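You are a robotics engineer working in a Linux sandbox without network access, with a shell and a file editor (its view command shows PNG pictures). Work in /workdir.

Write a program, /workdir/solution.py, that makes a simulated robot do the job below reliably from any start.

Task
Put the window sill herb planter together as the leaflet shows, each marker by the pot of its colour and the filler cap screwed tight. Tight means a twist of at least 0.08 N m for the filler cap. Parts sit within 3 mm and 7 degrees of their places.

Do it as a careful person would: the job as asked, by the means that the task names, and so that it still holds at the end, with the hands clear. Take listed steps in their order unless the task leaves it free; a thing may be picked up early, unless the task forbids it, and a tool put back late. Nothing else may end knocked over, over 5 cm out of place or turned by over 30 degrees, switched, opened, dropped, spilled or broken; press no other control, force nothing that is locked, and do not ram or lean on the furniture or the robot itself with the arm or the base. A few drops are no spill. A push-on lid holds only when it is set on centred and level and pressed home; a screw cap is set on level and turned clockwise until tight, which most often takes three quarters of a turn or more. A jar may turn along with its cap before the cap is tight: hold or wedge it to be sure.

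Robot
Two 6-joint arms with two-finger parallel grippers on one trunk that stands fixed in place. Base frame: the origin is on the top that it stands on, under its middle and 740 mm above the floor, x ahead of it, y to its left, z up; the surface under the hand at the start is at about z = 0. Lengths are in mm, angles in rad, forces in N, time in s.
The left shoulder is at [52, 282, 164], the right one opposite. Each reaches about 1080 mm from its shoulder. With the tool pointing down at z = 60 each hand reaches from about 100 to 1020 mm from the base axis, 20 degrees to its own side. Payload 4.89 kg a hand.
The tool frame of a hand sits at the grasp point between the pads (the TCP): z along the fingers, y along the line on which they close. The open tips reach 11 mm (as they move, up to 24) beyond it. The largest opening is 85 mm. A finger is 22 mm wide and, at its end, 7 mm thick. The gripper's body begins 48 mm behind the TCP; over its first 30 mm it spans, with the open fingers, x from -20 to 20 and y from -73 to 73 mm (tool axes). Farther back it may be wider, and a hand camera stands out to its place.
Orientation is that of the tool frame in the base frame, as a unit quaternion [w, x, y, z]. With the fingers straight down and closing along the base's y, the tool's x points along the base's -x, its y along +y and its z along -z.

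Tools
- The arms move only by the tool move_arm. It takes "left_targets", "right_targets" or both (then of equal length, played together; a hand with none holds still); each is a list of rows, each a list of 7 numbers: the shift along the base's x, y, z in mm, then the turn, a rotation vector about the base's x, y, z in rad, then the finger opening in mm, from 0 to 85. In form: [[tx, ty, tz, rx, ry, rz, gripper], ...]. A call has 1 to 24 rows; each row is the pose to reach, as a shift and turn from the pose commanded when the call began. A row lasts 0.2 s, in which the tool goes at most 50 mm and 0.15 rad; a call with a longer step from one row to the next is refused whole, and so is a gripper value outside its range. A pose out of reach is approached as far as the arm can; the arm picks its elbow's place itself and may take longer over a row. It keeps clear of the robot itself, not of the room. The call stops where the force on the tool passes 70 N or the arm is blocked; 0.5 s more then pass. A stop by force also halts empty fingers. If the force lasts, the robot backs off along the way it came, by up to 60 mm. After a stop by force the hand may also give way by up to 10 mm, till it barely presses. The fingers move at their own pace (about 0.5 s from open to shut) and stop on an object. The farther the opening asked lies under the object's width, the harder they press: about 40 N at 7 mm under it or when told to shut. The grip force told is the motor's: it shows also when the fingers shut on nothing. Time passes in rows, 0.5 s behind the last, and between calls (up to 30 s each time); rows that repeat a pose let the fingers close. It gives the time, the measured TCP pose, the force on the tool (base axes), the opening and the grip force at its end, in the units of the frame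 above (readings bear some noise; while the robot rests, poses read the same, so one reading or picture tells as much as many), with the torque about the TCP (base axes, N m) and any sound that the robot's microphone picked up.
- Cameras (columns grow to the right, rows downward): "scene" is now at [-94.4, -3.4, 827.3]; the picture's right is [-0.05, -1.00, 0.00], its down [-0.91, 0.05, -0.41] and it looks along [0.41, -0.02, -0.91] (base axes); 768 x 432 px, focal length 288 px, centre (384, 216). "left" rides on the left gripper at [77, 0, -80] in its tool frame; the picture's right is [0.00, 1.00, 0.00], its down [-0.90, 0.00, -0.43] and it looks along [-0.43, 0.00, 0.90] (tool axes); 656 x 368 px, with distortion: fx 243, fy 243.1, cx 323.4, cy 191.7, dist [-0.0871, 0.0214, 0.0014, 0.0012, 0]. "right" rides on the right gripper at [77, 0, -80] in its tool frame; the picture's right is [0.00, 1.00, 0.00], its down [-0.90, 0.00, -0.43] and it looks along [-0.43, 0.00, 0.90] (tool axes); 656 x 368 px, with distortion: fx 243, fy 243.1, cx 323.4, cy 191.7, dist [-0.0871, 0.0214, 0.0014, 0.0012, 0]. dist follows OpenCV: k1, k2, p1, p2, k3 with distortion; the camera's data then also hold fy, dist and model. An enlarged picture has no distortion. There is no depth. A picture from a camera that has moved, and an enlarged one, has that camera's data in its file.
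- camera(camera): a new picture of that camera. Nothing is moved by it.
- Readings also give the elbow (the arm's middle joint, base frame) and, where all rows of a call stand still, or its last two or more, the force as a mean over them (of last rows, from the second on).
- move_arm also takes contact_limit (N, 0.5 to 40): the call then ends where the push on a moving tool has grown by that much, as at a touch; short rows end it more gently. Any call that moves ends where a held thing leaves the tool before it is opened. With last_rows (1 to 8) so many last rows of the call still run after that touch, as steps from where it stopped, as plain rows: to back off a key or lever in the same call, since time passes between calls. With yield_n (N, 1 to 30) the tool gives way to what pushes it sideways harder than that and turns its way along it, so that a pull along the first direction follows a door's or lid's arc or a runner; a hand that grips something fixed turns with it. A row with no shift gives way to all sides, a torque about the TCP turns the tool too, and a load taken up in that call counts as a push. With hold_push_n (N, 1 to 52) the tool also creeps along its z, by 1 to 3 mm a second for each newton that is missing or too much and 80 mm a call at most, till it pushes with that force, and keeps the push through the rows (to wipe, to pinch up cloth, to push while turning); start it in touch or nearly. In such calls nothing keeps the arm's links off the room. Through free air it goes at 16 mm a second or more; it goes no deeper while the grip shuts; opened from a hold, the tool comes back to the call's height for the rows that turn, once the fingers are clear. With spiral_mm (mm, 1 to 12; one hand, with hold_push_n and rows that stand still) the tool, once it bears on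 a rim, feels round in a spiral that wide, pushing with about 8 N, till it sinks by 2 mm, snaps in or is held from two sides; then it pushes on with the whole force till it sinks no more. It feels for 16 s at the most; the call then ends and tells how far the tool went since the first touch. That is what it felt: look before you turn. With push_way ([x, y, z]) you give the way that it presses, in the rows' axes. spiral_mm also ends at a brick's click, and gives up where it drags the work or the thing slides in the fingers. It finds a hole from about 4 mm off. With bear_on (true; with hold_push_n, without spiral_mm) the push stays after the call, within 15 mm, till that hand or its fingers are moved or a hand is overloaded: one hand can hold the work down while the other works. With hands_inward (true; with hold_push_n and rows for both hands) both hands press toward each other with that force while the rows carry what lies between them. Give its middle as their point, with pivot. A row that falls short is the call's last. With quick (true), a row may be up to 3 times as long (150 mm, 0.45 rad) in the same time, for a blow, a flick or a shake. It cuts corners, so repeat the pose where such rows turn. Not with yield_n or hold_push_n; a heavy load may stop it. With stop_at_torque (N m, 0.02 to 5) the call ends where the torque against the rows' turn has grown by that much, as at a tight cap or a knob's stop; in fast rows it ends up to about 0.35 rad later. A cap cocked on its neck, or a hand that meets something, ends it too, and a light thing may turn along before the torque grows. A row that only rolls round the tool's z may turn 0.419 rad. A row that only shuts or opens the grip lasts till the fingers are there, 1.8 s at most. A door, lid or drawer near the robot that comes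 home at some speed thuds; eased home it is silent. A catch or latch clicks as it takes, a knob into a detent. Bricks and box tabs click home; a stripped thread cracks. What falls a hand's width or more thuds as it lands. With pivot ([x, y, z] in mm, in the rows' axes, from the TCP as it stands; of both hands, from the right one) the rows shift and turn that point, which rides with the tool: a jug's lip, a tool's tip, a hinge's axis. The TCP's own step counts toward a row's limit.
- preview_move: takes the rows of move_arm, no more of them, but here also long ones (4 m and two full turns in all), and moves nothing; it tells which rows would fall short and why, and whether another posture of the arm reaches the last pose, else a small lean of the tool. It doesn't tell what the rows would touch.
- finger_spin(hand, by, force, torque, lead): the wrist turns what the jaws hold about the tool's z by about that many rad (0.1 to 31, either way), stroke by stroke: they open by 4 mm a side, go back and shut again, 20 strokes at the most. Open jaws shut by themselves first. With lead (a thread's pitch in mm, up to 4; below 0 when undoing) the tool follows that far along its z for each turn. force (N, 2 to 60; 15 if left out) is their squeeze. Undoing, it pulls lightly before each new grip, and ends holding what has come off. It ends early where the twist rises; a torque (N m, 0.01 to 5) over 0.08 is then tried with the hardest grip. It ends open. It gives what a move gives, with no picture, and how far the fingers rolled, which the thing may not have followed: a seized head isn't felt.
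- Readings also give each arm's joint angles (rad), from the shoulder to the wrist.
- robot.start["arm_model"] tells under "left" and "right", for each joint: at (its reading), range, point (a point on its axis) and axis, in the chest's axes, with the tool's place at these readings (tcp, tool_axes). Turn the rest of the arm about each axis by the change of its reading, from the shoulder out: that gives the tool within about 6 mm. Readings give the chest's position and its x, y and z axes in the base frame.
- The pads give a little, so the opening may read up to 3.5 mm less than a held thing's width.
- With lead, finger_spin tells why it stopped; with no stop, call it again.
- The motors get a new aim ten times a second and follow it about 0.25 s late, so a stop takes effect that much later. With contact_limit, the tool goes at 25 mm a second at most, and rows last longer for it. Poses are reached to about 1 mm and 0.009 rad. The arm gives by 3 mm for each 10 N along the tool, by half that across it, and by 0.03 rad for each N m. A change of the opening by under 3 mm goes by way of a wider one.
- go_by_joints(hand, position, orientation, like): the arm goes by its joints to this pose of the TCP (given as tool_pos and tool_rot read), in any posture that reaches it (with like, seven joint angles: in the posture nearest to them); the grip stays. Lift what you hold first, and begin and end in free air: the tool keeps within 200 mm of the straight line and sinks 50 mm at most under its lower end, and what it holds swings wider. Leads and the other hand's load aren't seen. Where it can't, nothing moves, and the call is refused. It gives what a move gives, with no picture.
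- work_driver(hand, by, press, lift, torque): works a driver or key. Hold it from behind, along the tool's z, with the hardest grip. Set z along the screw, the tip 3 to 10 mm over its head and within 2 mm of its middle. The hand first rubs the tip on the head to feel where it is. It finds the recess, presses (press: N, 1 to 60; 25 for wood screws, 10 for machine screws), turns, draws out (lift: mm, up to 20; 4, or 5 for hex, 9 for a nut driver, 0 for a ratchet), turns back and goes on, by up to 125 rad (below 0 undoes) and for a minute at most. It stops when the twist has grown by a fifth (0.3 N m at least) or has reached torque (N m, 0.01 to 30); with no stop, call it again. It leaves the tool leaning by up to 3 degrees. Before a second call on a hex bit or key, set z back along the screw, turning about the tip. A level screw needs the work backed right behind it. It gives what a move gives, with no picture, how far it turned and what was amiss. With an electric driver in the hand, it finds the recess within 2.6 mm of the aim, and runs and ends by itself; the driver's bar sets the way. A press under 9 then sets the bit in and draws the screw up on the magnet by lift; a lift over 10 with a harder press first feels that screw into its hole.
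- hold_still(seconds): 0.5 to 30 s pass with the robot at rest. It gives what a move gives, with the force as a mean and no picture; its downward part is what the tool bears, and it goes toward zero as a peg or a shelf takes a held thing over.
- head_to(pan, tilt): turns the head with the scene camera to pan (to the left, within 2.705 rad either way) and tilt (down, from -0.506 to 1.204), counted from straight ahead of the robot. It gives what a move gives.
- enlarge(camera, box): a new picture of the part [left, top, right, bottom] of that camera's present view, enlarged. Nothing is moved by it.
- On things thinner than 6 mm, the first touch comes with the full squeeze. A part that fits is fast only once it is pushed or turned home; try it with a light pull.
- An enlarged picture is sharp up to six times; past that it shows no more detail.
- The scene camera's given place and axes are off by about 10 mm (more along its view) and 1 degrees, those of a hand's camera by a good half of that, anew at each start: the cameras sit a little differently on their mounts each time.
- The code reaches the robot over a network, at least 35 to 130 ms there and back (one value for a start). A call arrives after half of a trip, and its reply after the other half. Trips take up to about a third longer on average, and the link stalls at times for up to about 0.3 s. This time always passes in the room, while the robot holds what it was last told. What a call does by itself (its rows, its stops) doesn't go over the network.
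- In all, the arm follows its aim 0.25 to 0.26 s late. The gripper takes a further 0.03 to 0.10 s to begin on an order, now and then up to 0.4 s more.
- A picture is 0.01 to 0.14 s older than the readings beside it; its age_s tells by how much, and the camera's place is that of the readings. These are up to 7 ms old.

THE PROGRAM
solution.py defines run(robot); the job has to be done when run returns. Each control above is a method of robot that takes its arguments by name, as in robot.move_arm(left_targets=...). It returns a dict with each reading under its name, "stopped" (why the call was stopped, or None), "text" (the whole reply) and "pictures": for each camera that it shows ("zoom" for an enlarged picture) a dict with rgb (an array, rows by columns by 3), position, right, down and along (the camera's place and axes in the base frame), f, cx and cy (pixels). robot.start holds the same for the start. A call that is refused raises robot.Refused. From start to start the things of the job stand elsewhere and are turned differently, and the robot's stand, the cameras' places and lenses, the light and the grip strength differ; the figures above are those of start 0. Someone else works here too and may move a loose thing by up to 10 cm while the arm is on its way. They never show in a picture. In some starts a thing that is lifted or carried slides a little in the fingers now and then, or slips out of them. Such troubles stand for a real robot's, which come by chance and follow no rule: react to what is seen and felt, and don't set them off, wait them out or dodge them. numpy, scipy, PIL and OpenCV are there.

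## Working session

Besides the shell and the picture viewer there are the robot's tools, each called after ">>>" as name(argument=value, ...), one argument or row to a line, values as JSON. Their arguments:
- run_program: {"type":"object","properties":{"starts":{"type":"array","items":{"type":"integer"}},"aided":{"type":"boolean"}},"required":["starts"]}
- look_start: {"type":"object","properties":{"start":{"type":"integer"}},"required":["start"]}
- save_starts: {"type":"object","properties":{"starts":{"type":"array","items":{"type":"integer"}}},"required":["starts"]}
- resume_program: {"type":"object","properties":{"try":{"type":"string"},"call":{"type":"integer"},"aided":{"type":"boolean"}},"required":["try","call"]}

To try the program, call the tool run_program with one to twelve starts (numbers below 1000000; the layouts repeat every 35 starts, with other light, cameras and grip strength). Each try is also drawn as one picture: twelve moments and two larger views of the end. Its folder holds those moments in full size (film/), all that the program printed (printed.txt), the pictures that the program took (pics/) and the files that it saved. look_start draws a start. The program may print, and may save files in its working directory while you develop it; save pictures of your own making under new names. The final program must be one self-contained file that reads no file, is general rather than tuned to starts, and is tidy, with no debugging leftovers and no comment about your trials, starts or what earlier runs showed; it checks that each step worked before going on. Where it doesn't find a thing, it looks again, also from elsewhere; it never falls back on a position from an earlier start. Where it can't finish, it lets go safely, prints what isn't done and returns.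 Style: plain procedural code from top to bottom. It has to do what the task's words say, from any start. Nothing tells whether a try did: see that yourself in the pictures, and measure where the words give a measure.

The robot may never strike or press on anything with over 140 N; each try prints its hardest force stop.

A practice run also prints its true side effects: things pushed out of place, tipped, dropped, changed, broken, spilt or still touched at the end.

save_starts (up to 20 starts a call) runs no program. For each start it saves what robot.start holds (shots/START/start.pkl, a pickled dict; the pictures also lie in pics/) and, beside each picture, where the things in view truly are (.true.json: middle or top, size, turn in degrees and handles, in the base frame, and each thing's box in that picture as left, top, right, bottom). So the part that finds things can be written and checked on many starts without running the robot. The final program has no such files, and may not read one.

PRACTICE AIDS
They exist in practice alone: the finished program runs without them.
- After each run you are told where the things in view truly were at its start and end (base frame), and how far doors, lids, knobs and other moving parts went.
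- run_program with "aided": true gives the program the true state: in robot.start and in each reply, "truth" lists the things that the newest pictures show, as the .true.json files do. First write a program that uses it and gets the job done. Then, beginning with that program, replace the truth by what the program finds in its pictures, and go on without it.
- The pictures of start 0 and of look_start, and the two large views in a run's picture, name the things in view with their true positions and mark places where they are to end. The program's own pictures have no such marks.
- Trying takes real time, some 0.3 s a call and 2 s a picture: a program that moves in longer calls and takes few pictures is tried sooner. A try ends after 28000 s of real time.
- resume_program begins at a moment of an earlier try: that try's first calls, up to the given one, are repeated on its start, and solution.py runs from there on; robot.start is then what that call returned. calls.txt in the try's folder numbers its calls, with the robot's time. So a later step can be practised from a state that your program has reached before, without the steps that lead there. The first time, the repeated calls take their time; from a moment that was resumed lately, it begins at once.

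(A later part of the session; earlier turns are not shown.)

```bash
cd /workdir; cat src/a_shapes.py src/b_vision.py
```

```text
"""Puts the window sill herb planter together in the order of its leaflet.

Lengths are in mm, angles in rad, and poses are 4 x 4 matrices in the base frame.
Every part is a dict with its kind and its pose as last seen by a hand camera.
"""
from types import SimpleNamespace

import cv2
import numpy as np
from scipy.spatial.transform import Rotation

HANDS = ("left", "right")
HERBS = ("basil", "sage", "chives")
now = SimpleNamespace()


class Trouble(Exception):
    """A step did not work."""


# ---------------------------------------------------------------- poses

def pose_at(x=0.0, y=0.0, z=0.0, yaw=0.0):
    return twist([x, y, z, 0, 0, yaw])


def twist(step):
    """The pose that a shift and a rotation vector describe."""
    pose = np.eye(4)
    pose[:3, :3] = Rotation.from_rotvec(step[3:]).as_matrix()
    pose[:3, 3] = step[:3]
    return pose


def inverse(pose):
    return np.linalg.inv(pose)


def apply(pose, points):
    return np.asarray(points, float) @ pose[:3, :3].T + pose[:3, 3]


def shifted(pose, x=0.0, y=0.0, z=0.0):
    return pose_at(x, y, z) @ pose


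def turn_between(first, second):
    return Rotation.from_matrix(second[:3, :3] @ first[:3, :3].T).as_rotvec()


def distance(first, second):
    return np.linalg.norm(first[:3, 3] - second[:3, 3])


def yaw_of(pose):
    return np.arctan2(pose[1, 0], pose[0, 0])


def tilt_of(pose):
    return np.arccos(np.clip(pose[2, 2], -1, 1))


def wrap(angle):
    return (angle + np.pi) % (2 * np.pi) - np.pi


def ramp(value, low, high):
    return np.clip((value - low) / (high - low), 0, 1)


# ---------------------------------------------------------------- shapes

def spaced(low, high, gap):
    return np.linspace(low, high, int(np.ceil((high - low) / gap)) + 1)


def circle(radius, z, x=0.0, y=0.0, count=48):
    angle = np.arange(count) * 2 * np.pi / count
    return np.column_stack([x + radius * np.cos(angle), y + radius * np.sin(angle), np.full(count, z)])


def cone(foot_radius, top_radius, foot, top, x=0.0, y=0.0):
    """Points on the skin of an upright, cut-off cone."""
    return np.vstack([circle(np.interp(z, (foot, top), (foot_radius, top_radius)), z, x, y)
                      for z in spaced(foot, top, 10)])


def block(length, width, foot, top):
    """Points on the sides and the top of a box."""
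    grid = np.meshgrid(spaced(-length / 2, length / 2, 8), spaced(-width / 2, width / 2, 8), spaced(foot, top, 10))
    x, y, z = (axis.ravel() for axis in grid)
    return np.column_stack([x, y, z])[(abs(x) == length / 2) | (abs(y) == width / 2) | (z == top)]


def round_hole(radius, z, x=0.0, y=0.0, count=32):
    """Points on the edge of a hole, each with the way that leads off the material."""
    points = circle(radius, z, x, y, count)
    return np.hstack([points, ([x, y, z] - points) / radius])


def round_top(radius, z):
    return round_hole(radius, z) * [1, 1, 1, -1, -1, 1]


def square_edge(length, width, z, x=0.0, y=0.0, outward=1, gap=7, share=0.92):
    """Points on the edge of a rectangle, each with the way that leads off the material."""
    rows = []
    for side in (-1, 1):
        rows += [[x + u, y + side * width / 2, z, 0, side * outward, 0]
                 for u in spaced(-length / 2, length / 2, gap) * share]
        rows += [[x + side * length / 2, y + v, z, side * outward, 0, 0]
                 for v in spaced(-width / 2, width / 2, gap / 2) * share]
    return np.array(rows)


# Places on the lid, from the middle of its top, and on the holder, from the middle of its foot.
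HERB_X = {"basil": -106, "sage": -30, "chives": 46}
POT_Y, SLOT_Y, GAUGE, NECK = 10, -34, (113, 26), (113, -18)
LID_TOP = 72
MARKER_SOCKETS = {"chives": (-55, -30, 10), "basil": (0, -30, 10), "sage": (55, -30, 10)}
TUBE_SOCKET, STICK_SOCKET = (-35, 30, 8), (35, 30, 8)

LID_EDGES = np.vstack([square_edge(300, 100, 0), round_hole(8.4, 0, *GAUGE, count=20)]
                      + [round_hole(23.4, 0, x, POT_Y) for x in HERB_X.values()]
                      + [square_edge(12.8, 4.4, 0, x, SLOT_Y, -1, gap=4, share=0.6) for x in HERB_X.values()])

# body: convex pieces whose silhouette has the colour; extra: pieces that only take room;
# edges: sharp edges and the measure that falls across them.
SHAPES = {
    "trough": dict(colour="white", body=[], extra=[block(300, 100, 0, 66)],
                   edges=(square_edge(300, 100, 66, share=0.8), "bright")),
    "lid": dict(colour="wood", body=[], extra=[block(300, 100, -6, 0), block(291, 91, -13, -6), cone(11.4, 11.4, 0, 12, *NECK)],
                edges=(LID_EDGES, "bright")),
    "seated lid": dict(colour="tan", body=[block(300, 100, -6, 0)], extra=[cone(11.4, 11.4, 0, 12, *NECK)],
                       edges=(LID_EDGES, "bright")),
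    "holder": dict(colour="wood", body=[block(170, 110, 0, 28)], extra=[]),
    "cap": dict(colour="bluish", body=[cone(15.8, 15.8, 0, 16)], extra=[], edges=(round_top(15.6, 16), "glossy")),
    "tube": dict(colour="pale", body=[np.vstack([circle(6.6, 0), cone(7.7, 7.7, 4, 53)]), cone(10.4, 10.4, 53, 81)],
                 extra=[], edges=(np.vstack([round_hole(4.6, 81), round_top(10.2, 81)]), "glossy")),
    "stick": dict(colour="red", body=[cone(3.9, 3.9, 0, 77), np.vstack([circle(4, 77), cone(6.2, 6.2, 80, 95)])], extra=[]),
    "cup": dict(colour="dark", body=[cone(18, 23, 0, 44), cone(26, 26, 44, 59)], extra=[],
                edges=(round_hole(20.5, 59, count=64), "lit")),
}
for herb, colour, height in zip(HERBS, ("green", "purple", "yellowish"), (102, 102, 114)):
    SHAPES[herb + " pot"] = dict(colour=colour, body=[cone(15, 20, 0, 50), cone(23, 23, 50, 64)],
                                 extra=[cone(14, 18, 66, height)], edges=(round_hole(20.2, 63.5, count=48), "lit"))
    SHAPES[herb + " marker"] = dict(colour=colour, body=[block(12, 4, 0, 18), block(34, 4, 18, 40)], extra=[])


def shape_of(part):
    return SHAPES["seated lid" if part["kind"] == "lid" and part.get("seated") else part["kind"]]


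def pieces(part):
    shape = shape_of(part)
    return [apply(part["pose"], piece) for piece in shape["body"] + shape["extra"]]


def skin(part):
    return np.vstack(pieces(part))


def fingertip(opening):
    """How far the fingertips reach beyond the TCP."""
    return np.sqrt(57.5 ** 2 - (opening / 2 - 5.5) ** 2) - 33


def hand_boxes(opening):
    """The gripper, its camera and the wrist as boxes in the tool frame: rows of lowest and highest corner."""
    tip, inner = fingertip(opening), opening / 2
    finger = np.array([[[-11, inner, tip - 8], [11, inner + 7.5, tip]],
                       [[-11, inner, tip - 30], [11, inner + 15, tip - 8]],
                       [[-15, inner, tip - 46], [15, inner + 22, tip - 30]],
                       [[-20, 0, -78], [20, max(62, inner + 32), tip - 46]]])
    finger[3, 0, 1] = 0.7 * inner
    mirrored = np.sort(finger * [1, -1, 1], axis=1)
    rest = [[[-20, -45, -78], [20, 45, -48]], [[-44, -44, -190], [44, 44, -78]],
            [[44, -24, -115], [97, 24, -62]], [[-62, -62, -300], [62, 62, -190]]]
    return np.vstack([finger, mirrored, rest])


def box_corners(box):
    return np.array(np.meshgrid(*box.T)).reshape(3, -1).T


# ---------------------------------------------------------------- pictures

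TABLE_COLOUR = np.array([74.0, 101.0, 132.0])
WHOLE_VIEW = [0, 0, 656, 368]


def tone(rgb, name):
    """How much each pixel, balanced on the table's colour, is of the named kind (about 0 to 1)."""
    red, green, blue = (rgb[..., channel] + 5 for channel in range(3))
    warm, cool = np.log(red / green), np.log(blue / green)
    if name == "bright":
        return red / 200
    if name == "glossy":
        return blue / 200
    if name == "lit":
        return np.log(green) / 2
    if name == "black":
        return ramp(blue, 55, 25)
    if name == "dark":
        return ramp(blue, 130, 40)
    if name == "white":
        return ramp(red, 50, 90) * ramp(warm, -0.24, -0.14) * ramp(cool, -0.22, -0.12) * ramp(cool, 0.22, 0.12)
    if name == "wood":
        return ramp(warm - cool, -0.1, 0.25) * ramp(red, 40, 80)
    if name == "tan":
        return ramp(warm - cool, -0.5, 0.6)
    if name == "pale":
        return ramp(cool - warm, -0.2, 0.25)
    if name == "bluish":
        return ramp(cool - warm, -0.3, 1.2)
    if name == "blue":
        return ramp(cool - warm, 0.2, 1.2)
    if name == "red":
        return ramp(warm, 0.2, 0.5) * ramp(cool, 0.45, 0.25)
    if name == "green":
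        return ramp(warm, -0.15, -0.4) * ramp(cool, 0.05, -0.25)
    if name == "purple":
        return ramp(warm, -0.22, 0.0) * ramp(cool, 0.15, 0.38)
    if name == "yellow":
        return ramp(cool + warm, -0.25, -0.55) * ramp(warm, -0.35, -0.15) * ramp(cool, -0.3, -0.55)
    if name == "yellowish":
        return ramp(cool, 0.0, -0.9) * ramp(warm, -0.35, -0.15)
    return ramp(warm, -0.14, -0.22) * ramp(warm, -0.6, -0.5) * ramp(cool, 0.1, 0.17) * ramp(cool, 0.5, 0.42)


def camera_frame(picture):
    axes, _, back = np.linalg.svd(np.column_stack([picture["right"], picture["down"], picture["along"]]))
    frame = pose_at(*picture["position"])
    frame[:3, :3] = axes @ back
    return frame


def new_shot(hand, picture, tool_pose, opening):
    return dict(hand=hand, frame=camera_frame(picture), f=picture["f"], tool=tool_pose, opening=opening,
                centre=np.array([picture["cx"], picture["cy"]]) - 0.5,
                rgb=(picture["rgb"] * now.gain.get(hand, 1)).astype(np.float32))


def balance(hand, shots):
    """Sets the camera's gain so that the table has its usual colour in these shots and in later ones."""
    spots = np.array([[x, y, 0] for x in range(0, 480, 6) for y in range(-400, 400, 6)])
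    views = [(shot, project(shot, spots)) for shot in shots]
    colours = np.vstack([sample(shot["rgb"], pixels[lookup(free_view(shot), pixels)]) for shot, pixels in views])
    colours = colours[colours.max(axis=1) < 248] + 5
    bluish = np.log(colours[:, 2] / colours[:, 0])
    now.gain[hand] = TABLE_COLOUR / (np.median(colours[abs(bluish - np.percentile(bluish, 75)) < 0.12], axis=0) - 5)
    for shot in shots:
        shot["rgb"] *= now.gain[hand]


def eye(shot):
    return shot["frame"] @ now.mount[shot["hand"]]


def project(shot, points):
    seen = apply(inverse(eye(shot)), points)
    return shot["f"] * seen[..., :2] / np.maximum(seen[..., 2:], 5) + shot["centre"]


def sample(image, pixels):
    grid = pixels.astype(np.float32).reshape(-1, pixels.shape[-2] if pixels.ndim > 2 else 1, 2)
    values = cv2.remap(image, grid, None, cv2.INTER_LINEAR, borderMode=cv2.BORDER_REPLICATE)
    return values.reshape(pixels.shape[:-1] + image.shape[2:])


def lookup(mask, pixels):
    """The mask at these pixels; False outside of the picture."""
    column, row = np.moveaxis(np.rint(pixels).astype(int), -1, 0)
    inside = (column >= 0) & (column < mask.shape[1]) & (row >= 0) & (row < mask.shape[0])
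    return inside & (mask[row * inside, column * inside] > 0)


def paint(mask, shot, points, value, rim=0):
    """Fills the outline of a convex piece, widened by rim pixels."""
    outline = cv2.convexHull(np.rint(project(shot, points).clip(-9000, 9000)).astype(np.int32))
    cv2.fillConvexPoly(mask, outline, value)
    if rim >= 1:
        cv2.polylines(mask, [outline], True, value, int(2 * rim))
    return mask


def free_view(shot):
    """Where the hand's own fingers leave the view free."""
    mask = np.ones(shot["rgb"].shape[:2], np.uint8)
    slack = np.array([[-1, 0, -1], [1, 0, 1]]) if shot["hand"] in now.calibrated else np.array([[-7], [7]])
    for box in hand_boxes(shot["opening"] + 1)[:9]:
        paint(mask, shot, apply(shot["tool"], box_corners(box + slack)), 0)
    return mask


# ---------------------------------------------------------------- fitting a shape to pictures

def silhouette(part, shot):
    """Points on the part's silhouette, and the way out of it in the picture."""
    solids = pieces(part)
    outlines = [project(shot, solid) for solid in solids]
    hulls = [cv2.convexHull(pixels.astype(np.float32), returnPoints=False).ravel() for pixels in outlines]
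    points, ways = [], []
    for index in range(len(shape_of(part)["body"])):
        solid, pixels, hull = solids[index], outlines[index], hulls[index]
        others = [outlines[k][hulls[k]].astype(np.float32) for k in range(len(solids)) if k != index]
        sides = pixels[np.roll(hull, -1)] - pixels[hull]
        lengths = np.linalg.norm(sides, axis=1)
        count = 64 if np.ptp(solid, axis=0).max() < 150 else 160
        along = (np.arange(count) + 0.5) / count * lengths.sum()
        side = np.searchsorted(np.cumsum(lengths), along)
        share = (np.cumsum(lengths)[side] - along) / lengths[side]
        spots = solid[hull[side]] * share[:, None] + solid[np.roll(hull, -1)[side]] * (1 - share[:, None])
        outward = sides[side, ::-1] * [1, -1] / lengths[side, None]
        bare = [all(cv2.pointPolygonTest(other, tuple(pixel), False) < 0 for other in others)
                for pixel in project(shot, spots) + outward * 0.5]
        points.append(spots[bare])
        ways.append(outward[bare])
    return np.vstack(points), np.vstack(ways)


def sharp_edges(part, shot):
    """Points on the part's sharp edges, and the way off the material in the picture."""
    edges, pose = shape_of(part)["edges"][0], part["pose"]
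    points = apply(pose, edges[:, :3])
    pixels = project(shot, points)
    along = project(shot, apply(pose, edges[:, :3] + np.cross(edges[:, 3:], [0, 0, 0.1]))) - pixels
    outward = along[:, ::-1] * [1, -1] / (np.linalg.norm(along, axis=1, keepdims=True) + 1e-9)
    facing = (eye(shot)[:3, 3] - points) @ pose[:3, 2] > 15
    return points[facing], outward[facing]


def cover(part, shot):
    """For each pixel, the height of what stands before the part there."""
    top = np.where(free_view(shot) > 0, -1000, 1000).astype(np.float32)
    solids = [solid for other in now.parts if other is not part.get("self", part) and other["pose"] is not None
              for solid in pieces(other)]
    for solid in solids:
        height = solid[:, 2].max()
        if height < eye(shot)[2, 3] - 20:
            top = np.maximum(top, paint(np.full_like(top, -1000), shot, solid, height))
    return top


def measure_edges(part, shot, top, reach):
    """Seeks the picture's edges within reach of the shape's.

    Gives the shape's points, the normals of the planes through the camera and the edges found,
    each point's distance from its plane in mm and in pixels, and how many points were in view."""
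    shape, camera = shape_of(part), eye(shot)
    groups = [(*silhouette(part, shot), shape["colour"])] if shape["body"] else []
    if "edges" in shape:
        groups.append((*sharp_edges(part, shot), shape["edges"][1]))
    found, in_view = [], 0
    for points, outward, colour in groups:
        pixels = project(shot, points)
        shown = lookup(np.ones_like(top[6:, 6:]), pixels - 3)
        if shown.any():
            shown &= sample(top, pixels) < points[:, 2] + 3
        if not shown.any():
            continue
        points, outward, pixels = points[shown], outward[shown], pixels[shown]
        in_view += len(points)
        scale = shot["f"] / np.median(apply(inverse(camera), points)[:, 2])
        span = max(reach * scale, 2.5)
        step = max(span / 14, 0.4)
        half = max(2, round(max(1.2, 0.3 * scale) / step))
        offsets = np.arange(-round(span / step) - 2 * half, round(span / step) + 2 * half + 1) * step
        profile = sample(shot["rgb"], pixels[:, None] + outward[:, None] * offsets[:, None])
        level = tone(profile, colour)
        fall = level[:, :-4 * half] + level[:, half:-3 * half] - level[:, 3 * half:-half] - level[:, 4 * half:]
        change = sum(np.linalg.norm(profile[:, 2 * half - k:-2 * half - k] - profile[:, 2 * half + k:len(offsets) - 2 * half + k], axis=2)
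                     for k in range(1, half + 1))
        strength = change * np.sqrt(np.maximum(fall, 0))
        rows, best = np.arange(len(points)), strength[:, 1:-1].argmax(axis=1) + 1
        before, peak, after = (strength[rows, best + k] for k in (-1, 0, 1))
        real = (peak >= np.maximum(before, after)) & (fall[rows, best] > 0.2)
        offset = offsets[best + 2 * half] + step * 0.5 * (before - after) / np.minimum(before - 2 * peak + after, -1e-6)
        line = np.column_stack([outward * shot["f"], -((pixels - shot["centre"]) * outward).sum(axis=1) - offset])
        normals = line / np.linalg.norm(line, axis=1, keepdims=True) @ camera[:3, :3].T
        miss = ((points - camera[:3, 3]) * normals).sum(axis=1)
        found.append(np.column_stack([points, normals, miss, offset])[real])
    found = np.vstack(found + [np.zeros((0, 8))])
    return found[:, :3], found[:, 3:6], found[:, 6], found[:, 7], in_view


def sensitivity(points, normals, frame):
    """How the points' distances change with a small twist in the frame."""
    return np.hstack([normals @ frame[:3, :3], np.cross(points - frame[:3, 3], normals) @ frame[:3, :3]])


def robust_step(rows, miss, spread, so_far, scale, trust=500.0):
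    """The step that best removes the misses, where each unknown is likely to stay within its spread."""
    step, prior = np.zeros(len(spread)), 1 / (np.asarray(spread) + 1e-6) ** 2
    for _ in range(5):
        weighted = rows.T * trust / max(len(miss), 1) / (1 + ((miss + rows @ step) / scale) ** 2)
        step = -np.linalg.solve(weighted @ rows + np.diag(prior), weighted @ miss + prior * so_far)
    return step


def fit(part, shots, spread, frame=None, reach=10, start=None):
    """The pose in which the part matches the shots best, and the share of its outline that agrees.

    The spread tells how freely it may shift and turn along the axes of the frame. A seventh
    unknown lets blur widen the whole outline, so that this is not taken for nearness."""
    trial = dict(part, self=part.get("self", part), pose=part["pose"] if start is None else start)
    frame = pose_at(*trial["pose"][:3, 3]) if frame is None else frame
    covers, so_far = [cover(trial, shot) for shot in shots], np.zeros(7)
    for span in [r for r in (18, 14, 10, 7, 5, 3.5, 2.5) if r <= reach] + [1.8, 1.2, 1.2]:
        found = [measure_edges(trial, shot, top, span) for shot, top in zip(shots, covers)]
        points, normals, miss, pixels = (np.concatenate([f[k] for f in found]) for k in range(4))
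        rows = np.column_stack([sensitivity(points, normals, frame), np.ones(len(miss))])
        step = robust_step(rows, miss + so_far[6], [*spread, 0.3], so_far, max(span / 5, 0.3))
        trial["pose"] = frame @ twist(step[:6]) @ inverse(frame) @ trial["pose"]
        frame, so_far = frame @ twist(step[:6]), so_far + step
    agree = np.sum((abs(miss) < 0.7) | (abs(pixels) < 1))
    return trial["pose"], agree / max(sum(f[4] for f in found), 40)


def best_fit(part, shot, spread, frame=None, reach=10):
    """The best of several fits that seek ever farther from the expected pose."""
    best = fit(part, [shot], spread, frame, 1)
    for span in (3.5, 7, 14):
        if span <= reach and best[1] < 0.9:
            pose = fit(part, [shot], spread, frame, span)[0]
            pose, quality = fit(part, [shot], spread, None if frame is None else pose @ inverse(part["pose"]) @ frame, 2.5, pose)
            best = (pose, quality) if quality > best[1] + 0.03 else best
    return best


def fit_mount(hand, lid, shots):
    """Finds how the camera sits on its hand, along with the lid's place, from views out of several sides."""
    spread = [9, 9, 0, 0, 0, 0.1] + [6] * 3 + [0.02] * 3 + [0.5]
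    views = [fit(lid, [shot], [20, 20, 8, 0.02, 0.02, 0.1], reach=14)[0] for shot in shots]
    so_far = np.zeros(13)
    anchors = [apply(inverse(eye(shot)) @ view, LID_EDGES[::5, :3]) for shot, view in zip(shots, views)]
    for span in (0, 0, 0, 3.5, 2.5, 1.8, 1.2, 1.2):
        rows, misses = [], []
        for shot, anchor in zip(shots, anchors):
            if span:
                points, normals, miss = measure_edges(lid, shot, cover(lid, shot), span)[:3]
            else:
                points = np.tile(apply(lid["pose"], LID_EDGES[::5, :3]), (2, 1))
                normals = np.vstack([np.cross(anchor, axis) for axis in np.eye(3)[:2]]) @ eye(shot)[:3, :3].T
                normals /= np.linalg.norm(normals, axis=1, keepdims=True)
                miss = ((points - eye(shot)[:3, 3]) * normals).sum(axis=1)
            blur = apply(inverse(eye(shot)), points)[:, 2:] / shot["f"] * (span > 0)
            rows.append(np.hstack([sensitivity(points, normals, lid["pose"]), -sensitivity(points, normals, eye(shot)), blur]))
            misses.append(miss + blur[:, 0] * so_far[12])
        step = robust_step(np.vstack(rows), np.concatenate(misses), spread, so_far, max(span / 6, 0.25) if span else 5, 5000)
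        so_far += step
        lid["pose"] = lid["pose"] @ twist(step[:6])
        now.mount[hand] = now.mount[hand] @ twist(step[6:12])
    return min(fit(lid, [shot], np.zeros(6), reach=1)[1] for shot in shots)


# ---------------------------------------------------------------- searching the table

CELL, MAP_X, MAP_Y = 3.0, np.arange(-90, 720, 3.0), np.arange(-600, 690, 3.0)
MAP = np.stack(np.meshgrid(MAP_X, MAP_Y, indexing="ij"), axis=-1)
ROOM_X, ROOM_Y = np.arange(-200, 851, 10), np.arange(-700, 751, 10)


def overhead(shots, colour, z, hidden):
    """A map of how much the shots show of the colour at height z, leaving out the hidden parts."""
    total, weights = np.zeros(MAP.shape[:2]), np.zeros(MAP.shape[:2])
    spots = np.dstack([MAP, np.full(MAP.shape[:2], z)])
    for shot in shots:
        level = tone(shot["rgb"], colour).astype(np.float32)
        for part in hidden:
            for solid in pieces(part):
                paint(level, shot, solid, 0.4 if colour == "blue" else 0, rim=2)
        pixels, ray = project(shot, spots), eye(shot)[:3, 3] - spots
        weight = lookup(free_view(shot), pixels) * (ray[..., 2] / np.linalg.norm(ray, axis=2)) ** 4
        total += weight * sample(level, pixels)
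        weights += weight
    return (total / (weights + 0.05)).astype(np.float32)


def stencil(kind, attitude):
    """Weights that favour the part's plan and the lack of its colour around it."""
    size = 2 * int(np.ptp(skin(dict(kind=kind, pose=attitude))[:, :2], axis=0).max() * 0.55 / CELL + 8) + 1
    inside = np.zeros((size, size), np.uint8)
    for solid in SHAPES[kind]["body"] or SHAPES[kind]["extra"]:
        plan = apply(attitude, solid)[:, 1::-1] / CELL + size // 2
        cv2.fillConvexPoly(inside, cv2.convexHull(np.rint(plan * 16).astype(np.int32)), 1, shift=4)
    if kind == "cup" and attitude[2, 2] > 0.9:
        inside = cv2.erode(inside, cv2.getStructuringElement(cv2.MORPH_ELLIPSE, (5, 5)))
    around = cv2.dilate(inside, cv2.getStructuringElement(cv2.MORPH_ELLIPSE, (11, 11))) - inside
    weights = inside / inside.sum() - around / around.sum()
    if kind == "lid":
        holes = np.zeros_like(inside)
        for x in HERB_X.values():
            middle = apply(attitude, [x, POT_Y, 0])[1::-1] / CELL + size // 2
            cv2.circle(holes, tuple(np.rint(middle).astype(int).tolist()), round(20 / CELL), 1, -1)
        weights = weights / 2 + (inside - holes) / (inside - holes).sum() / 2 - holes / holes.sum() / 2
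    return weights.astype(np.float32)


def candidates(part, shots, attitudes, colour, z, count=4):
    """The likeliest poses of the part on the table, each with its score."""
    hidden = [other for other in now.parts if other is not part and other["pose"] is not None]
    level = overhead(shots, colour, z, hidden)
    best, choice = np.full(level.shape, -1, np.float32), np.zeros(level.shape, int)
    for index, attitude in enumerate(attitudes):
        score = cv2.filter2D(level, -1, stencil(part["kind"], attitude), borderType=cv2.BORDER_CONSTANT)
        choice[score > best] = index
        best = np.maximum(best, score)
    found = []
    for _ in range(count):
        cell = np.unravel_index(best.argmax(), best.shape)
        found.append((best[cell], shifted(attitudes[choice[cell]], *MAP[cell])))
        best[np.linalg.norm(MAP - MAP[cell], axis=2) < 45] = -1
    return found


def carve(shots):
    """The height up to which the shots leave room for something unknown, in cells of 10 mm."""
    levels = np.arange(10, 281, 10)
    spots = np.stack(np.meshgrid(ROOM_X, ROOM_Y, levels, indexing="ij"), axis=-1).astype(np.float32)
    filled = np.ones(spots.shape[:3], bool)
    for shot in shots:
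        clear = (tone(cv2.blur(shot["rgb"], (3, 3)), "table") > 0.4).astype(np.uint8)
        for part in now.parts:
            for solid in pieces(part) if part["pose"] is not None else []:
                paint(clear, shot, solid, 1, rim=5)
        clear = cv2.morphologyEx(clear, cv2.MORPH_OPEN, np.ones((4, 4), np.uint8))
        filled &= ~lookup(clear * free_view(shot), project(shot, spots))
    return (np.cumprod(filled, axis=2) * levels).max(axis=2).astype(np.float32)
```

```bash
cd /workdir; cat src/c_motion.py
```

```text
# ---------------------------------------------------------------- moving

POINTING_DOWN = np.diag([-1.0, 1.0, -1.0, 1.0])
SIDE = {"left": 1, "right": -1}
ARM_BASE = {hand: np.array([60.0, 420.0 * side]) for hand, side in SIDE.items()}


def note(reply):
    """Keeps a reply's readings and lets carried parts follow their carriers."""
    now.readings.update(reply)
    follow_carriers()
    return reply


def follow_carriers():
    for part in now.parts:
        carrier = part["carrier"]
        if carrier is not None:
            base = tool(carrier) if isinstance(carrier, str) else carrier["pose"]
            part["pose"] = None if base is None else base @ part["offset"]


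def attach(part, carrier, offset=None):
    part.update(carrier=carrier, offset=offset)
    follow_carriers()


def held_by(hand):
    return next((part for part in now.parts if part["carrier"] == hand), None)


def tool(hand):
    pose = pose_at(*now.readings[hand + "_tool_pos"])
    pose[:3, :3] = Rotation.from_quat(np.roll(now.readings[hand + "_tool_rot"], -1)).as_matrix()
    return pose


def opening_of(hand):
    return now.readings[hand + "_width"]


def hand_pose(point, yaw, lean=0.0):
    """The tool pointing down; at yaw 0 its camera is on the robot's side, and a lean moves the wrist away from it."""
    return pose_at(*point, yaw) @ twist([0, 0, 0, 0, lean, 0]) @ POINTING_DOWN


def heading(pose):
    return np.arctan2(-pose[0, 1], pose[1, 1])


def wrist_spot(hand, pose):
    return apply(pose, [0, 0, -242])[:2] - ARM_BASE[hand]


def middle_yaw(hand, pose):
    """The yaw at which the last joint stands in the middle of its range."""
    x, y = wrist_spot(hand, pose)
    return np.arctan2(y, x) + SIDE[hand] * np.arcsin(134 / max(np.hypot(x, y), 200))


def wrist_turn(hand, pose):
    return wrap(heading(pose) - middle_yaw(hand, pose))


def between(hand, first, last, stride=45.0):
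    """Poses from the first to the last, turning the way that the wrist has room for."""
    yaws = [middle_yaw(hand, pose) + wrist_turn(hand, pose) for pose in (first, last)]
    leans = [turn_between(POINTING_DOWN, pose_at(yaw=-yaw) @ pose) for yaw, pose in zip(yaws, (first, last))]
    ends = np.array([[*pose[:3, 3], yaw, *lean] for pose, yaw, lean in zip((first, last), yaws, leans)])
    turn = abs(yaws[1] - yaws[0]) + np.linalg.norm(leans[1] - leans[0])
    count = max(1, int(np.ceil(max(distance(first, last) / stride, turn / 0.14))))
    return [pose_at(*row[:4]) @ twist([0, 0, 0, *row[4:]]) @ POINTING_DOWN for row in np.linspace(*ends, count + 1)[1:]]


def rows_for(hand, poses):
    rows, turn = [], np.zeros(3)
    for pose in poses:
        short = turn_between(now.aim[hand], pose)
        long = short * (1 - 2 * np.pi / max(np.linalg.norm(short), 1e-9))
        turn = short if np.linalg.norm(short - turn) < np.linalg.norm(long - turn) + 1e-6 or not short.any() else long
        rows.append([float(value) for value in (*(pose[:3, 3] - now.aim[hand][:3, 3]), *turn, now.grip[hand])])
    return rows


def in_reach(hand, poses):
    keys = [poses[int(round(index))] for index in np.linspace(0, len(poses) - 1, min(len(poses), 24))]
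    return "every row is in reach" in now.robot.preview_move(**{hand + "_targets": rows_for(hand, keys)})["text"]


def follow(hand, poses, **options):
    """Moves through the poses; tells whether it was stopped on the way."""
    for first in range(0, len(poses), 21):
        stretch = poses[first:first + 21]
        reply = note(now.robot.move_arm(**{hand + "_targets": rows_for(hand, stretch)}, **options))
        off = distance(tool(hand), stretch[-1]) + 150 * np.linalg.norm(turn_between(tool(hand), stretch[-1]))
        now.aim[hand] = tool(hand) if reply["stopped"] or off > 7 or "hold_push_n" in options else stretch[-1]
        check_hold(hand)
        if reply["stopped"]:
            return True
        if off > 15 and "hold_push_n" not in options:
            raise Trouble(f"the {hand} hand fell short of its way")
    return False


def check_hold(hand):
    part = held_by(hand)
    if part is not None and opening_of(hand) < 2.5:
        attach(part, None)
        part["pose"] = None
        raise Trouble(f"the {part['kind']} left the fingers")


def move(hand, poses):
    if follow(hand, poses):
        raise Trouble(f"the {hand} hand was stopped: {now.readings['stopped']}")


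def set_grip(hand, opening):
    now.grip[hand] = opening
    follow(hand, [now.aim[hand]] * 2)


def rise(hand, height):
    move(hand, between(hand, now.aim[hand], shifted(now.aim[hand], z=height)))


def feel_down(hand, depth, force, stride=4.0):
    """Lowers the hand by the depth or until it touches; tells whether it touched."""
    poses = between(hand, now.aim[hand], shifted(now.aim[hand], z=-depth), stride)
    return follow(hand, poses, contact_limit=force)


def settle(hand, goal, point=(0, 0, 0), within=0.6):
    """Moves to the goal, then corrects until a point of the tool frame is where the goal puts it."""
    move(hand, between(hand, now.aim[hand], goal, stride=25))
    correct(hand, goal, point, within)


def correct(hand, goal, point=(0, 0, 0), within=0.6):
    for _ in range(3):
        miss = apply(goal, point) - apply(tool(hand), point)
        if abs(miss[:2]).max() < within and abs(miss[2]) < 2 * within:
            return
        move(hand, [shifted(now.aim[hand], *miss)])


def skyline(skipped):
    """The height of everything on the table, widened by a safety margin."""
    height = now.unknown.copy()
    for part in now.parts:
        if part["pose"] is not None and part is not skipped and not isinstance(part["carrier"], str):
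            points = skin(part)
            np.maximum.at(height, room_cells(points), points[:, 2])
    return cv2.dilate(height, cv2.getStructuringElement(cv2.MORPH_ELLIPSE, (7, 7)))


def room_cells(points):
    return tuple(np.clip(np.rint((points[..., k] - axis[0]) / 10).astype(int), 0, len(axis) - 1)
                 for k, axis in enumerate((ROOM_X, ROOM_Y)))


def route(hand, start, goal, detour=False):
    """Poses up from the start, over everything on the way and down to the goal."""
    load = held_by(hand)
    bulk = [box_corners(box) for box in hand_boxes(opening_of(hand) if load else now.grip[hand])]
    bulk = np.vstack(bulk + ([apply(inverse(tool(hand)), skin(load)[::3])] if load else []))
    stops = [start, goal]
    if detour:
        stops.insert(1, hand_pose([350, 130 * SIDE[hand], 0], heading(goal)))
    stops = [shifted(stop, z=-stop[2, 3]) for stop in stops]
    across = [pose for first, last in zip(stops, stops[1:]) for pose in between(hand, first, last)]
    swept = np.array([apply(pose, bulk) for pose in stops[:1] + across])
    level = max((np.maximum(skyline(load)[room_cells(swept)], 115) + 20 - swept[..., 2]).max(), goal[2, 3])
    up = between(hand, start, shifted(stops[0], z=level)) if start[2, 3] < level - 1 else []
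    heights = np.linspace(max(start[2, 3], level), level, len(across) + 1)[1:]
    corners = [start] + up + [shifted(pose, z=z) for pose, z in zip(across, heights)] + [goal]
    return [pose for first, last in zip(corners, corners[1:]) for pose in between(hand, first, last, stride=48)]


def open_route(hand, goal):
    """A route to the goal that the arm can follow, or None."""
    for detour in (False, True):
        poses = route(hand, now.aim[hand], goal, detour)
        if in_reach(hand, poses):
            return poses
    return None


def travel(hand, goal):
    make_room_for(hand)
    poses = open_route(hand, goal)
    if poses is None:
        raise Trouble(f"the {hand} arm finds no way")
    now.busy.add(hand)
    move(hand, poses)


def make_room_for(hand):
    for other in now.busy - {hand}:
        park(other)


def park(hand):
    rest = hand_pose([350, 470 * SIDE[hand], 340], 0)
    move(hand, open_route(hand, rest) or route(hand, now.aim[hand], rest, detour=True))
    now.busy.discard(hand)


def obstacles_near(point, skipped):
    """Clouds of points on the things round a point, each with how much a touch would matter."""
    solid = now.unknown[..., None] >= np.arange(10, 281, 10)
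    inner = cv2.erode(solid.astype(np.uint8), np.ones((3, 3), np.uint8)) & np.roll(solid, -1, axis=2)
    unknown = np.argwhere(solid & (inner == 0)) * 10.0 + [ROOM_X[0], ROOM_Y[0], 10]
    clouds = [(unknown, 0.3)] + [(skin(part), 1.0) for part in now.parts if part["pose"] is not None and part is not skipped]
    clouds = [(cloud[np.linalg.norm(cloud[:, :2] - point[:2], axis=1) < 230], weight) for cloud, weight in clouds]
    return [(cloud.astype(np.float32), weight) for cloud, weight in clouds if len(cloud)]


def crowding(pose, opening, obstacles):
    """A cost that grows as the hand in this pose comes close to things."""
    boxes = hand_boxes(opening)
    middles, halves = boxes.mean(axis=1), (boxes[:, 1] - boxes[:, 0]) / 2
    cost = 0.0
    for cloud, weight in obstacles:
        points = apply(inverse(pose), cloud)
        points = points[(abs(points[:, 0]) < 115) & (abs(points[:, 1]) < 95) & (points[:, 2] < 45)]
        if len(points):
            gaps = abs(points[:, None] - middles) - halves
            gap = (np.linalg.norm(np.maximum(gaps, 0), axis=2) + np.minimum(gaps.max(axis=2), 0)).min()
            cost += weight * (max(16 - gap, 0) ** 2 / 25 + 6 * max(3 - gap, 0))
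    return cost


def strain(hand, pose):
    """A cost that grows as the pose comes close to the limits of the arm."""
    reach = np.linalg.norm(wrist_spot(hand, pose))
    turn = abs(wrist_turn(hand, pose))
    across = max(-SIDE[hand] * apply(pose, [0, 0, -242])[1] - 100, 0)
    return turn ** 2 / 3 + 300 * max(turn - 2.7, 0) + max(275 - reach, 0) ** 2 / 100 + max(reach - 500, 0) / 20 + across / 4


def shoot(hand, points=None):
    """A picture from the hand's camera, enlarged on the points if there are any."""
    box = WHOLE_VIEW
    if points is not None:
        lens = now.lens[hand]
        seen = apply(inverse(tool(hand) @ lens["place"] @ now.mount[hand]), points)
        flat = (seen[:, :2] / np.maximum(seen[:, 2:], 20)).clip(-1.5, 1.5)
        spread = (flat ** 2).sum(axis=1, keepdims=True)
        pixels = flat * (1 + lens["dist"][0] * spread + lens["dist"][1] * spread ** 2) * lens["f"] + [lens["cx"], lens["cy"]]
        low = (pixels.min(axis=0) - 10).clip(0, [546, 298])
        box = [int(value) for value in (*low, *np.maximum(pixels.max(axis=0) + 10, low + [110, 70]).clip(0, [656, 368]))]
    reply = note(now.robot.enlarge(camera=hand, box=box))
    return new_shot(hand, reply["pictures"]["zoom"], tool(hand), opening_of(hand))


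def surroundings(part, margin):
    """The corners of a box round the part."""
    points = skin(part)
    return box_corners(np.array([points.min(axis=0) - [margin, margin, 0], points.max(axis=0) + [margin, margin, 0]]))
```

```bash
cd /workdir; cat src/d_job.py
```

```text
# ---------------------------------------------------------------- finding the parts

LOOKOUTS = {"right": ((400, -300, 1.57), (330, -60, 1.57), (330, -60, 2.9)),
            "left": ((400, 330, -1.57), (330, 250, 0.0), (330, 130, -2.4))}

# The colour to look for from above, the height at which it shows, the height of the
# part's own origin, and in how many steps of 5 degrees the part's looks repeat.
SIGNS = {"lid": ("wood", 13, 13, 72), "trough": ("white", 60, 0, 36), "holder": ("wood", 26, 0, 36),
         "cap": ("blue", 12, 0, 1), "chives pot": ("yellow", 52, 0, 1), "sage pot": ("purple", 56, 0, 1),
         "basil pot": ("green", 56, 0, 1), "cup": ("black", 57, 0, 1)}


def part_of(kind):
    return next(part for part in now.parts if part["kind"] == kind)


def base_of(part):
    return part_of("trough" if part["kind"] == "lid" else "lid")


def on_table(part):
    """How freely a part may shift and turn on a level surface."""
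    return [8, 8, 0, 0, 0, 0.1 if has_sides(part) else 0]


def has_sides(part):
    return part["kind"] in ("lid", "trough", "holder") or "marker" in part["kind"]


def survey():
    """Pictures of the whole table from above, taken by the hands that are empty."""
    shots = []
    for hand, lookouts in LOOKOUTS.items():
        if held_by(hand) is None:
            now.grip[hand] = 0
            for x, y, yaw in lookouts:
                travel(hand, hand_pose([x, y, 380], yaw))
                shots.append(shoot(hand))
            if hand not in now.gain:
                balance(hand, shots[-3:])
    return shots


def best_views(part, shots, spread, reach=14):
    """The part's pose in the shot that agrees best, and how well the two best shots agree."""
    views = sorted((fit(part, [shot], spread, reach=reach) for shot in shots), key=lambda view: -view[1])
    return views[0][0], (views[0][1] + views[1][1]) / 2


def place(part, pose):
    part["pose"] = pose
    follow_carriers()


def pick_out(part, shots):
    """Sets the part's pose to its likeliest place in the shots, or to None."""
    colour, z, origin, turns = SIGNS[part["kind"]]
    if part["seated"]:
        z = origin = LID_TOP
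    place(part, None)
    attitudes = [pose_at(z=origin, yaw=step * np.pi / 36) for step in range(turns)]
    ranked = []
    for score, start in candidates(part, shots, attitudes, colour, z, count=5):
        place(part, start)
        pose, quality = best_views(part, shots, on_table(part))
        if part["kind"] == "holder":
            pose, quality = max((stocked(part, pose @ pose_at(yaw=yaw), shots) for yaw in (0, np.pi)), key=lambda way: way[1])
        if score > 0.03 and quality > 0.35:
            ranked.append((score ** (3 if part["kind"] in ("lid", "trough") else 0.5) * quality, pose))
    place(part, max(ranked, key=lambda entry: entry[0])[1] if ranked else None)


def stocked(holder, pose, shots):
    """The holder's pose, and how well the coloured parts that should stand in it show there."""
    place(holder, pose)
    stock = [part for part in now.parts if part["carrier"] is holder and part["kind"] != "tube"]
    return pose, np.mean([best_views(part, shots, [2, 2, 0, 0, 0, 0], reach=3.5)[1] for part in stock])


def calibrate(hand):
    """Looks at the lid from three places to learn how the camera sits on the hand."""
    lid, side = part_of("lid"), SIDE[hand]
    x, y = np.clip(lid["pose"][:2, 3] + [40, 0], [260, -140], [330, 140])
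    lean = np.clip((x - lid["pose"][0, 3] - 40) / 250, 0, 0.4)
    shots = []
    for pose in (hand_pose([x, y - 75 * side, 160], 0, lean), hand_pose([x, y + 75 * side, 220], 0, lean),
                 hand_pose([x - 20, y, 190], -1.9 * side)):
        move(hand, between(hand, now.aim[hand], pose)) if shots else travel(hand, pose)
        shots.append(shoot(hand, surroundings(lid, 25)))
    if fit_mount(hand, lid, shots) > 0.65:
        now.calibrated.add(hand)
    else:
        now.mount[hand] = np.eye(4)


def find_parts():
    """Surveys the table and finds every part that stands on it; the first time, also sets up the cameras."""
    shots = survey()
    if len(now.calibrated) < 2:
        pick_out(part_of("lid"), shots)
        for hand in HANDS:
            if hand not in now.calibrated and part_of("lid")["pose"] is not None:
                calibrate(hand)
        if len(now.calibrated) < 2:
            raise Trouble("the lid was not seen well enough")
    whole = len(shots) == 6
    loose = [part for part in now.parts if part["carrier"] is None and part["kind"] in SIGNS and (whole or part["pose"] is None)]
    for part in loose:
        part["pose"] = None
    for part in loose:
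        if part["kind"] != "holder" or any(other["carrier"] is part for other in now.parts):
            pick_out(part, shots)
    if whole:
        now.unknown = carve(shots)


def look_at(hand, part, spread, frame=None, reach=14):
    """Measures the part closely; tells whether it was there."""
    pose, quality = best_fit(part, shoot(hand, surroundings(part, reach)), spread, frame, reach)
    if quality < 0.45:
        return False
    part["pose"] = pose
    if part["carrier"] is not None:
        part["offset"] = inverse(part["carrier"]["pose"]) @ pose
    follow_carriers()
    return True


def expect(hand, part):
    """Measures a part that should still be where it was last seen."""
    if not look_at(hand, part, on_table(part)):
        part["pose"] = None
        raise Trouble(f"the {part['kind']} is no longer where it was seen")


# ---------------------------------------------------------------- picking up

# spots: where the pads meet the part; width: its width there; opening: that of the fingers on their way down;
# bite: how far the fingertips reach past the spot; depth: how far the part sinks into its place;
# hover: from where, counted from its place, both it and the place show well.
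HOLDS = {"lid": dict(spots=[(8, POT_Y, -3), (-68, POT_Y, -3)], width=30.3, opening=62, bite=8, depth=7, hover=(0, 25, 125)),
         "cap": dict(spots=[(0, 0, 10)], width=31, opening=48, bite=7, depth=6),
         "tube": dict(spots=[(0, 0, 68)], width=20.4, opening=38, bite=12, depth=53, hover=(-26, -25, 85)),
         "stick": dict(spots=[(0, 0, 87)], width=12.6, opening=30, bite=9, depth=76),
         "cup": dict(spots=[(0, 0, 52)], width=51.2, opening=68, bite=13, depth=44)}
for herb in HERBS:
    HOLDS[herb + " pot"] = dict(spots=[(0, 0, 57)], width=45.5, opening=62, bite=10 if herb == "chives" else 13, depth=50)
    HOLDS[herb + " marker"] = dict(spots=[(0, 0, 31)], width=34.2, opening=46, bite=10, depth=18)
YAWS = np.arange(24) * np.pi / 12
LEANS = (0, 0.26, -0.26, 0.44, -0.44, 0.6)


def grasp_pose(part, spot, yaw, lean):
    hold = HOLDS[part["kind"]]
    if has_sides(part):
        yaw = yaw + yaw_of(part["pose"]) + np.pi / 2
    pose = hand_pose(apply(part["pose"], spot), yaw, lean) @ pose_at(z=hold["bite"] - fingertip(hold["width"]))
    lowest = apply(pose, [[x, 0, fingertip(hold["width"])] for x in (-11, 11)])[:, 2].min()
    return shifted(pose, z=max(2 - lowest, 0))


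def seat_pose(part):
    """Where the part belongs, in the base frame."""
    if part["kind"] != "lid":
        return part_of("lid")["pose"] @ part["seat"]
    trough = part_of("trough")["pose"]
    return trough @ pose_at(z=LID_TOP, yaw=0 if np.cos(yaw_of(trough) + 1.05) > 0 else np.pi)


def best_setting(hand, part, offset):
    """The cheapest turn in which the hand can set the part into its place, and its cost."""
    seat = seat_pose(part)
    obstacles = [(cloud[cloud[:, 2] > seat[2, 3] + HOLDS[part["kind"]]["depth"] + 3], weight)
                 for cloud, weight in obstacles_near(seat[:3, 3], part)]
    facing = yaw_of(seat) + np.pi / 2
    settings = []
    for turn in [0] if has_sides(part) else YAWS + facing - heading(seat @ inverse(offset)):
        pose = seat @ pose_at(yaw=turn) @ inverse(offset)
        settings.append((crowding(pose, HOLDS[part["kind"]]["width"] + 9, obstacles) + strain(hand, pose)
                         + 3 * (1 - np.cos(heading(pose) - facing)), turn))
    return min(settings)


def plan_grasp(part):
    """The hand, spot, yaw and lean that leave the most room at both ends of the part's way."""
    hold = HOLDS[part["kind"]]
    obstacles = obstacles_near(part["pose"][:3, 3], part)
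    plans, setting_costs = [], {}
    for spot in hold["spots"]:
        for yaw in (0, np.pi) if has_sides(part) else YAWS:
            for lean in LEANS:
                pose = grasp_pose(part, spot, yaw, lean)
                cost = crowding(pose, hold["opening"], obstacles) + 25 * abs(lean) + 4 * hold["spots"].index(spot)
                for hand in HANDS:
                    key = (hand, spot, yaw * has_sides(part), lean)
                    if key not in setting_costs:
                        setting_costs[key] = best_setting(hand, part, inverse(pose) @ part["pose"])[0]
                    plans.append((cost + strain(hand, pose) + setting_costs[key], hand, spot, yaw, lean))
    for _, hand, *grasp in sorted(plans)[:60]:
        make_room_for(hand)
        if open_route(hand, grasp_pose(part, *grasp)):
            return hand, grasp
    raise Trouble(f"no hand reaches the {part['kind']}")


def pick_up(part):
    """Looks at the part once more from just above, grips it and lifts it; gives the hand."""
    hold = HOLDS[part["kind"]]
    hand, grasp = plan_grasp(part)
    now.grip[hand] = hold["opening"]
    clear = skin(part)[:, 2].max() - apply(part["pose"], grasp[0])[2] + hold["bite"] + 12
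    travel(hand, shifted(grasp_pose(part, *grasp), z=max(clear + 20, 75)))
    expect(hand, part)
    settle(hand, shifted(grasp_pose(part, *grasp), z=clear), within=1.5)
    expect(hand, part)
    goal = grasp_pose(part, *grasp)
    correct(hand, shifted(goal, z=clear), within=1.5)
    if feel_down(hand, tool(hand)[2, 3] - goal[2, 3], force=5, stride=5) and tool(hand)[2, 3] > goal[2, 3] + 2.5:
        raise Trouble(f"the fingers met something on their way to the {part['kind']}")
    correct(hand, goal, within=0.8)
    set_grip(hand, 0)
    if abs(opening_of(hand) - hold["width"]) > 3.5:
        set_grip(hand, hold["opening"])
        raise Trouble(f"the fingers missed the {part['kind']}")
    offset = inverse(tool(hand)) @ part["pose"]
    part["home"] = tool(hand)
    part["spot"] = grasp[0]
    attach(part, hand, shifted(offset, y=-apply(offset, grasp[0])[1]))
    move(hand, between(hand, now.aim[hand], shifted(now.aim[hand], z=30), stride=8))
    return hand


# ---------------------------------------------------------------- putting in

def measure_hold(hand, part):
    """Measures how the part sits in the fingers, where it may have slid or tipped."""
    shot = shoot(hand, np.vstack([skin(part), skin(part) - [0, 0, 20]]))
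    pivot = pose_at(*apply(part["pose"], part["spot"]), heading(tool(hand)))
    spread = [0.4, 0.3, 5, 0.01, 0.08, 0.01 * has_sides(part)]
    if part["kind"] == "lid":
        spread = [3, 1, 5, 0.03, 0.08, 0.05]
    pose, quality = best_fit(part, shot, spread, pivot, 7)
    for drop in (6, 12, 18, 24) if quality < 0.7 else ():
        slid = dict(part, self=part, pose=shifted(part["pose"], z=-drop))
        other, agreement = best_fit(slid, shot, spread, shifted(pivot, z=-drop), 7)
        if agreement > quality + 0.05:
            pose, quality = other, agreement
    if quality > 0.35:
        attach(part, hand, inverse(tool(hand)) @ pose)


def aim_at_seat(hand, part):
    """Brings the held part over its place and measures both; gives the tool's pose with the part seated."""
    hold, base = HOLDS[part["kind"]], base_of(part)
    turn = best_setting(hand, part, part["offset"])[1]
    goal = seat_pose(part) @ pose_at(yaw=turn) @ inverse(part["offset"])
    travel(hand, shifted(goal, *seat_pose(part)[:3, :3] @ hold.get("hover", (0, 0, hold["depth"] + 32))))
    measure_hold(hand, part)
    expect(hand, base)
    return seat_pose(part) @ pose_at(yaw=turn) @ inverse(part["offset"])


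def put_in(hand, part):
    """Lowers the held part into its place, feeling for the opening if it meets the rim, and lets go."""
    depth = HOLDS[part["kind"]]["depth"]
    entered = depth - min(depth / 2, 6)
    for _ in range(3):
        goal = aim_at_seat(hand, part)
        settle(hand, shifted(goal, z=depth + 25), part["offset"][:3, 3], within=1)
        if not feel_down(hand, 22, force=4):
            correct(hand, shifted(goal, z=depth + 3), part["offset"][:3, 3])
            feel_down(hand, depth + 8, force=4)
        if entered < tool(hand)[2, 3] - goal[2, 3] < depth + 4:
            feel_down(hand, depth + 8, force=9)
        if entered < tool(hand)[2, 3] - goal[2, 3] < depth + 4:
            follow(hand, [now.aim[hand]] * 3, hold_push_n=8, spiral_mm=4, push_way=[0, 0, -1])
        gap = tool(hand)[2, 3] - goal[2, 3]
        if gap <= entered:
            if gap > 2:
                feel_down(hand, gap + 3, force=7)
            return let_go(hand, part)
        rise(hand, 25)
    raise Trouble(f"the {part['kind']} does not go in")


def let_go(hand, part):
    width = opening_of(hand)
    attach(part, None)
    set_grip(hand, min(width + (22 if part["kind"] == "lid" else 9), 85))
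    move(hand, between(hand, now.aim[hand], shifted(now.aim[hand], z=24), stride=8)
         + between(hand, shifted(now.aim[hand], z=24), shifted(now.aim[hand], z=70)))


def check_seated(hand, part):
    """Looks from the side whether the part sits level and fully down in its place."""
    kind, lid = part["kind"], part_of("lid")
    if kind == "lid":
        part["pose"] = pose_at(*part["pose"][:2, 3], LID_TOP, yaw_of(part["pose"]))
    else:
        part["pose"] = seat_pose(part)
    facing = yaw_of(lid["pose"]) + np.pi / 2
    now.grip[hand] = 85
    travel(hand, hand_pose([*part["pose"][:2, 3], 205 if kind == "lid" else 185], facing) @ pose_at(x=45))
    if kind != "lid":
        expect(hand, lid)
        part["pose"] = seat_pose(part)
    seat = part["pose"]
    spread = [5, 5, 5, 0.05, 0.05, 0.05] if kind == "lid" else [0.4, 0.4, 5, 0.015, 0.015, 0.02 * has_sides(part)]
    if not look_at(hand, part, spread, seat @ pose_at(z=HOLDS[kind]["depth"]), reach=7):
        part["pose"] = None
        raise Trouble(f"the {kind} is not in its place")
    off = inverse(seat) @ part["pose"]
    if off[2, 3] > (2.5 if kind in ("lid", "cap") else 4.5) or tilt_of(off) > (0.012 if kind == "lid" else 0.1):
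        raise Trouble(f"the {kind} stands proud of its place")
    part["seated"] = True
    if kind == "lid":
        part["pose"] = pose_at(*part["pose"][:2, 3], LID_TOP, yaw_of(part["pose"]))
        attach(part_of("trough"), part, pose_at(z=-LID_TOP))
    else:
        attach(part, lid, part["seat"])


def install(part):
    base = base_of(part)
    if part["pose"] is None or base["pose"] is None:
        find_parts()
    for wanted in (part, base):
        if wanted["pose"] is None:
            raise Trouble(f"the {wanted['kind']} was not found")
    hand = part["carrier"] if isinstance(part["carrier"], str) else pick_up(part)
    put_in(hand, part)
    check_seated(hand, part)


def screw_cap(cap):
    """One hand holds the lid down while the other turns the cap tight."""
    lid, hand, helper = part_of("lid"), "right", "left"
    facing = yaw_of(lid["pose"]) + np.pi / 2
    now.grip[helper] = 0
    travel(helper, hand_pose(apply(lid["pose"], [-136, -22, 60]), facing - 0.8))
    expect(helper, lid)
    settle(helper, hand_pose(apply(lid["pose"], [-136, -22, fingertip(0) + 5]), facing - 0.8), within=1.5)
    if not feel_down(helper, 10, force=3, stride=2):
        raise Trouble("the lid was not felt")
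    follow(helper, [now.aim[helper]] * 4, hold_push_n=12, bear_on=True)
    now.busy.discard(helper)
    try:
        now.grip[hand] = 46
        travel(hand, shifted(grasp_pose(cap, (0, 0, 9), facing, 0), z=70))
        expect(hand, lid)
        goal = grasp_pose(cap, (0, 0, 9), facing, 0)
        settle(hand, shifted(goal, z=22), within=0.8)
        feel_down(hand, tool(hand)[2, 3] - goal[2, 3], force=5)
        correct(hand, goal)
        for _ in range(4):
            reply = note(now.robot.finger_spin(hand=hand, by=9, force=20, torque=0.15, lead=3))
            now.aim[hand] = tool(hand)
            if reply["stopped"]:
                break
        set_grip(hand, 48)
        rise(hand, 70)
    finally:
        now.busy.add(helper)
        rise(helper, 60)
    cap["seat"] = pose_at(*NECK, 0)
    check_seated(hand, cap)
    if "torque" not in (reply["stopped"] or ""):
        raise Trouble("the cap did not come tight")


# ---------------------------------------------------------------- the job

def new_part(kind, seat=None, carrier=None, socket=None):
    part = dict(kind=kind, pose=None, seat=seat and pose_at(*seat), seated=False, carrier=carrier,
                offset=socket and pose_at(*socket))
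    now.parts.append(part)
    return part


def leaflet_steps():
    """Makes the list of parts and gives the steps in the leaflet's order."""
    lid = new_part("lid")
    new_part("trough")
    holder = new_part("holder")
    cap = new_part("cap", (*NECK, 6))
    gauge = [new_part("tube", (*GAUGE, -53), holder, TUBE_SOCKET), new_part("stick", (*GAUGE, -48), holder, STICK_SOCKET)]
    markers = [new_part(herb + " marker", (HERB_X[herb], SLOT_Y, -18), holder, MARKER_SOCKETS[herb]) for herb in HERBS]
    pots = [new_part(herb + " pot", (HERB_X[herb], POT_Y, -35)) for herb in HERBS]
    cups = [new_part("cup", (x, POT_Y, -44)) for x in reversed(HERB_X.values())]
    return [(install, lid), (install, cap), (screw_cap, cap)] + [(install, part) for part in gauge + cups + pots + markers]


def attempt(step, part):
    """Tries a step several times; tells whether it worked."""
    for _ in range(5):
        try:
            step(part)
            return True
        except (Trouble, now.robot.Refused) as trouble:
            print(f"{part['kind']}: {trouble}")
    return False


def run(robot):
    now.robot, now.readings, now.parts = robot, dict(robot.start), []
    now.gain, now.calibrated, now.busy = {}, set(), set(HANDS)
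    now.mount = {hand: np.eye(4) for hand in HANDS}
    now.aim = {hand: tool(hand) for hand in HANDS}
    now.grip = {hand: 85 for hand in HANDS}
    now.lens = {hand: dict(robot.start["pictures"][hand]) for hand in HANDS}
    for hand, lens in now.lens.items():
        lens["place"] = inverse(tool(hand)) @ camera_frame(lens)
    now.unknown = np.full((len(ROOM_X), len(ROOM_Y)), 280, np.float32)

    steps = leaflet_steps()
    while steps and attempt(*steps[0]):
        steps.pop(0)
    for hand in list(now.busy):
        park(hand)
    print("Not done: " + ", ".join(part["kind"] for _, part in steps) if steps else "The planter is put together.")
```

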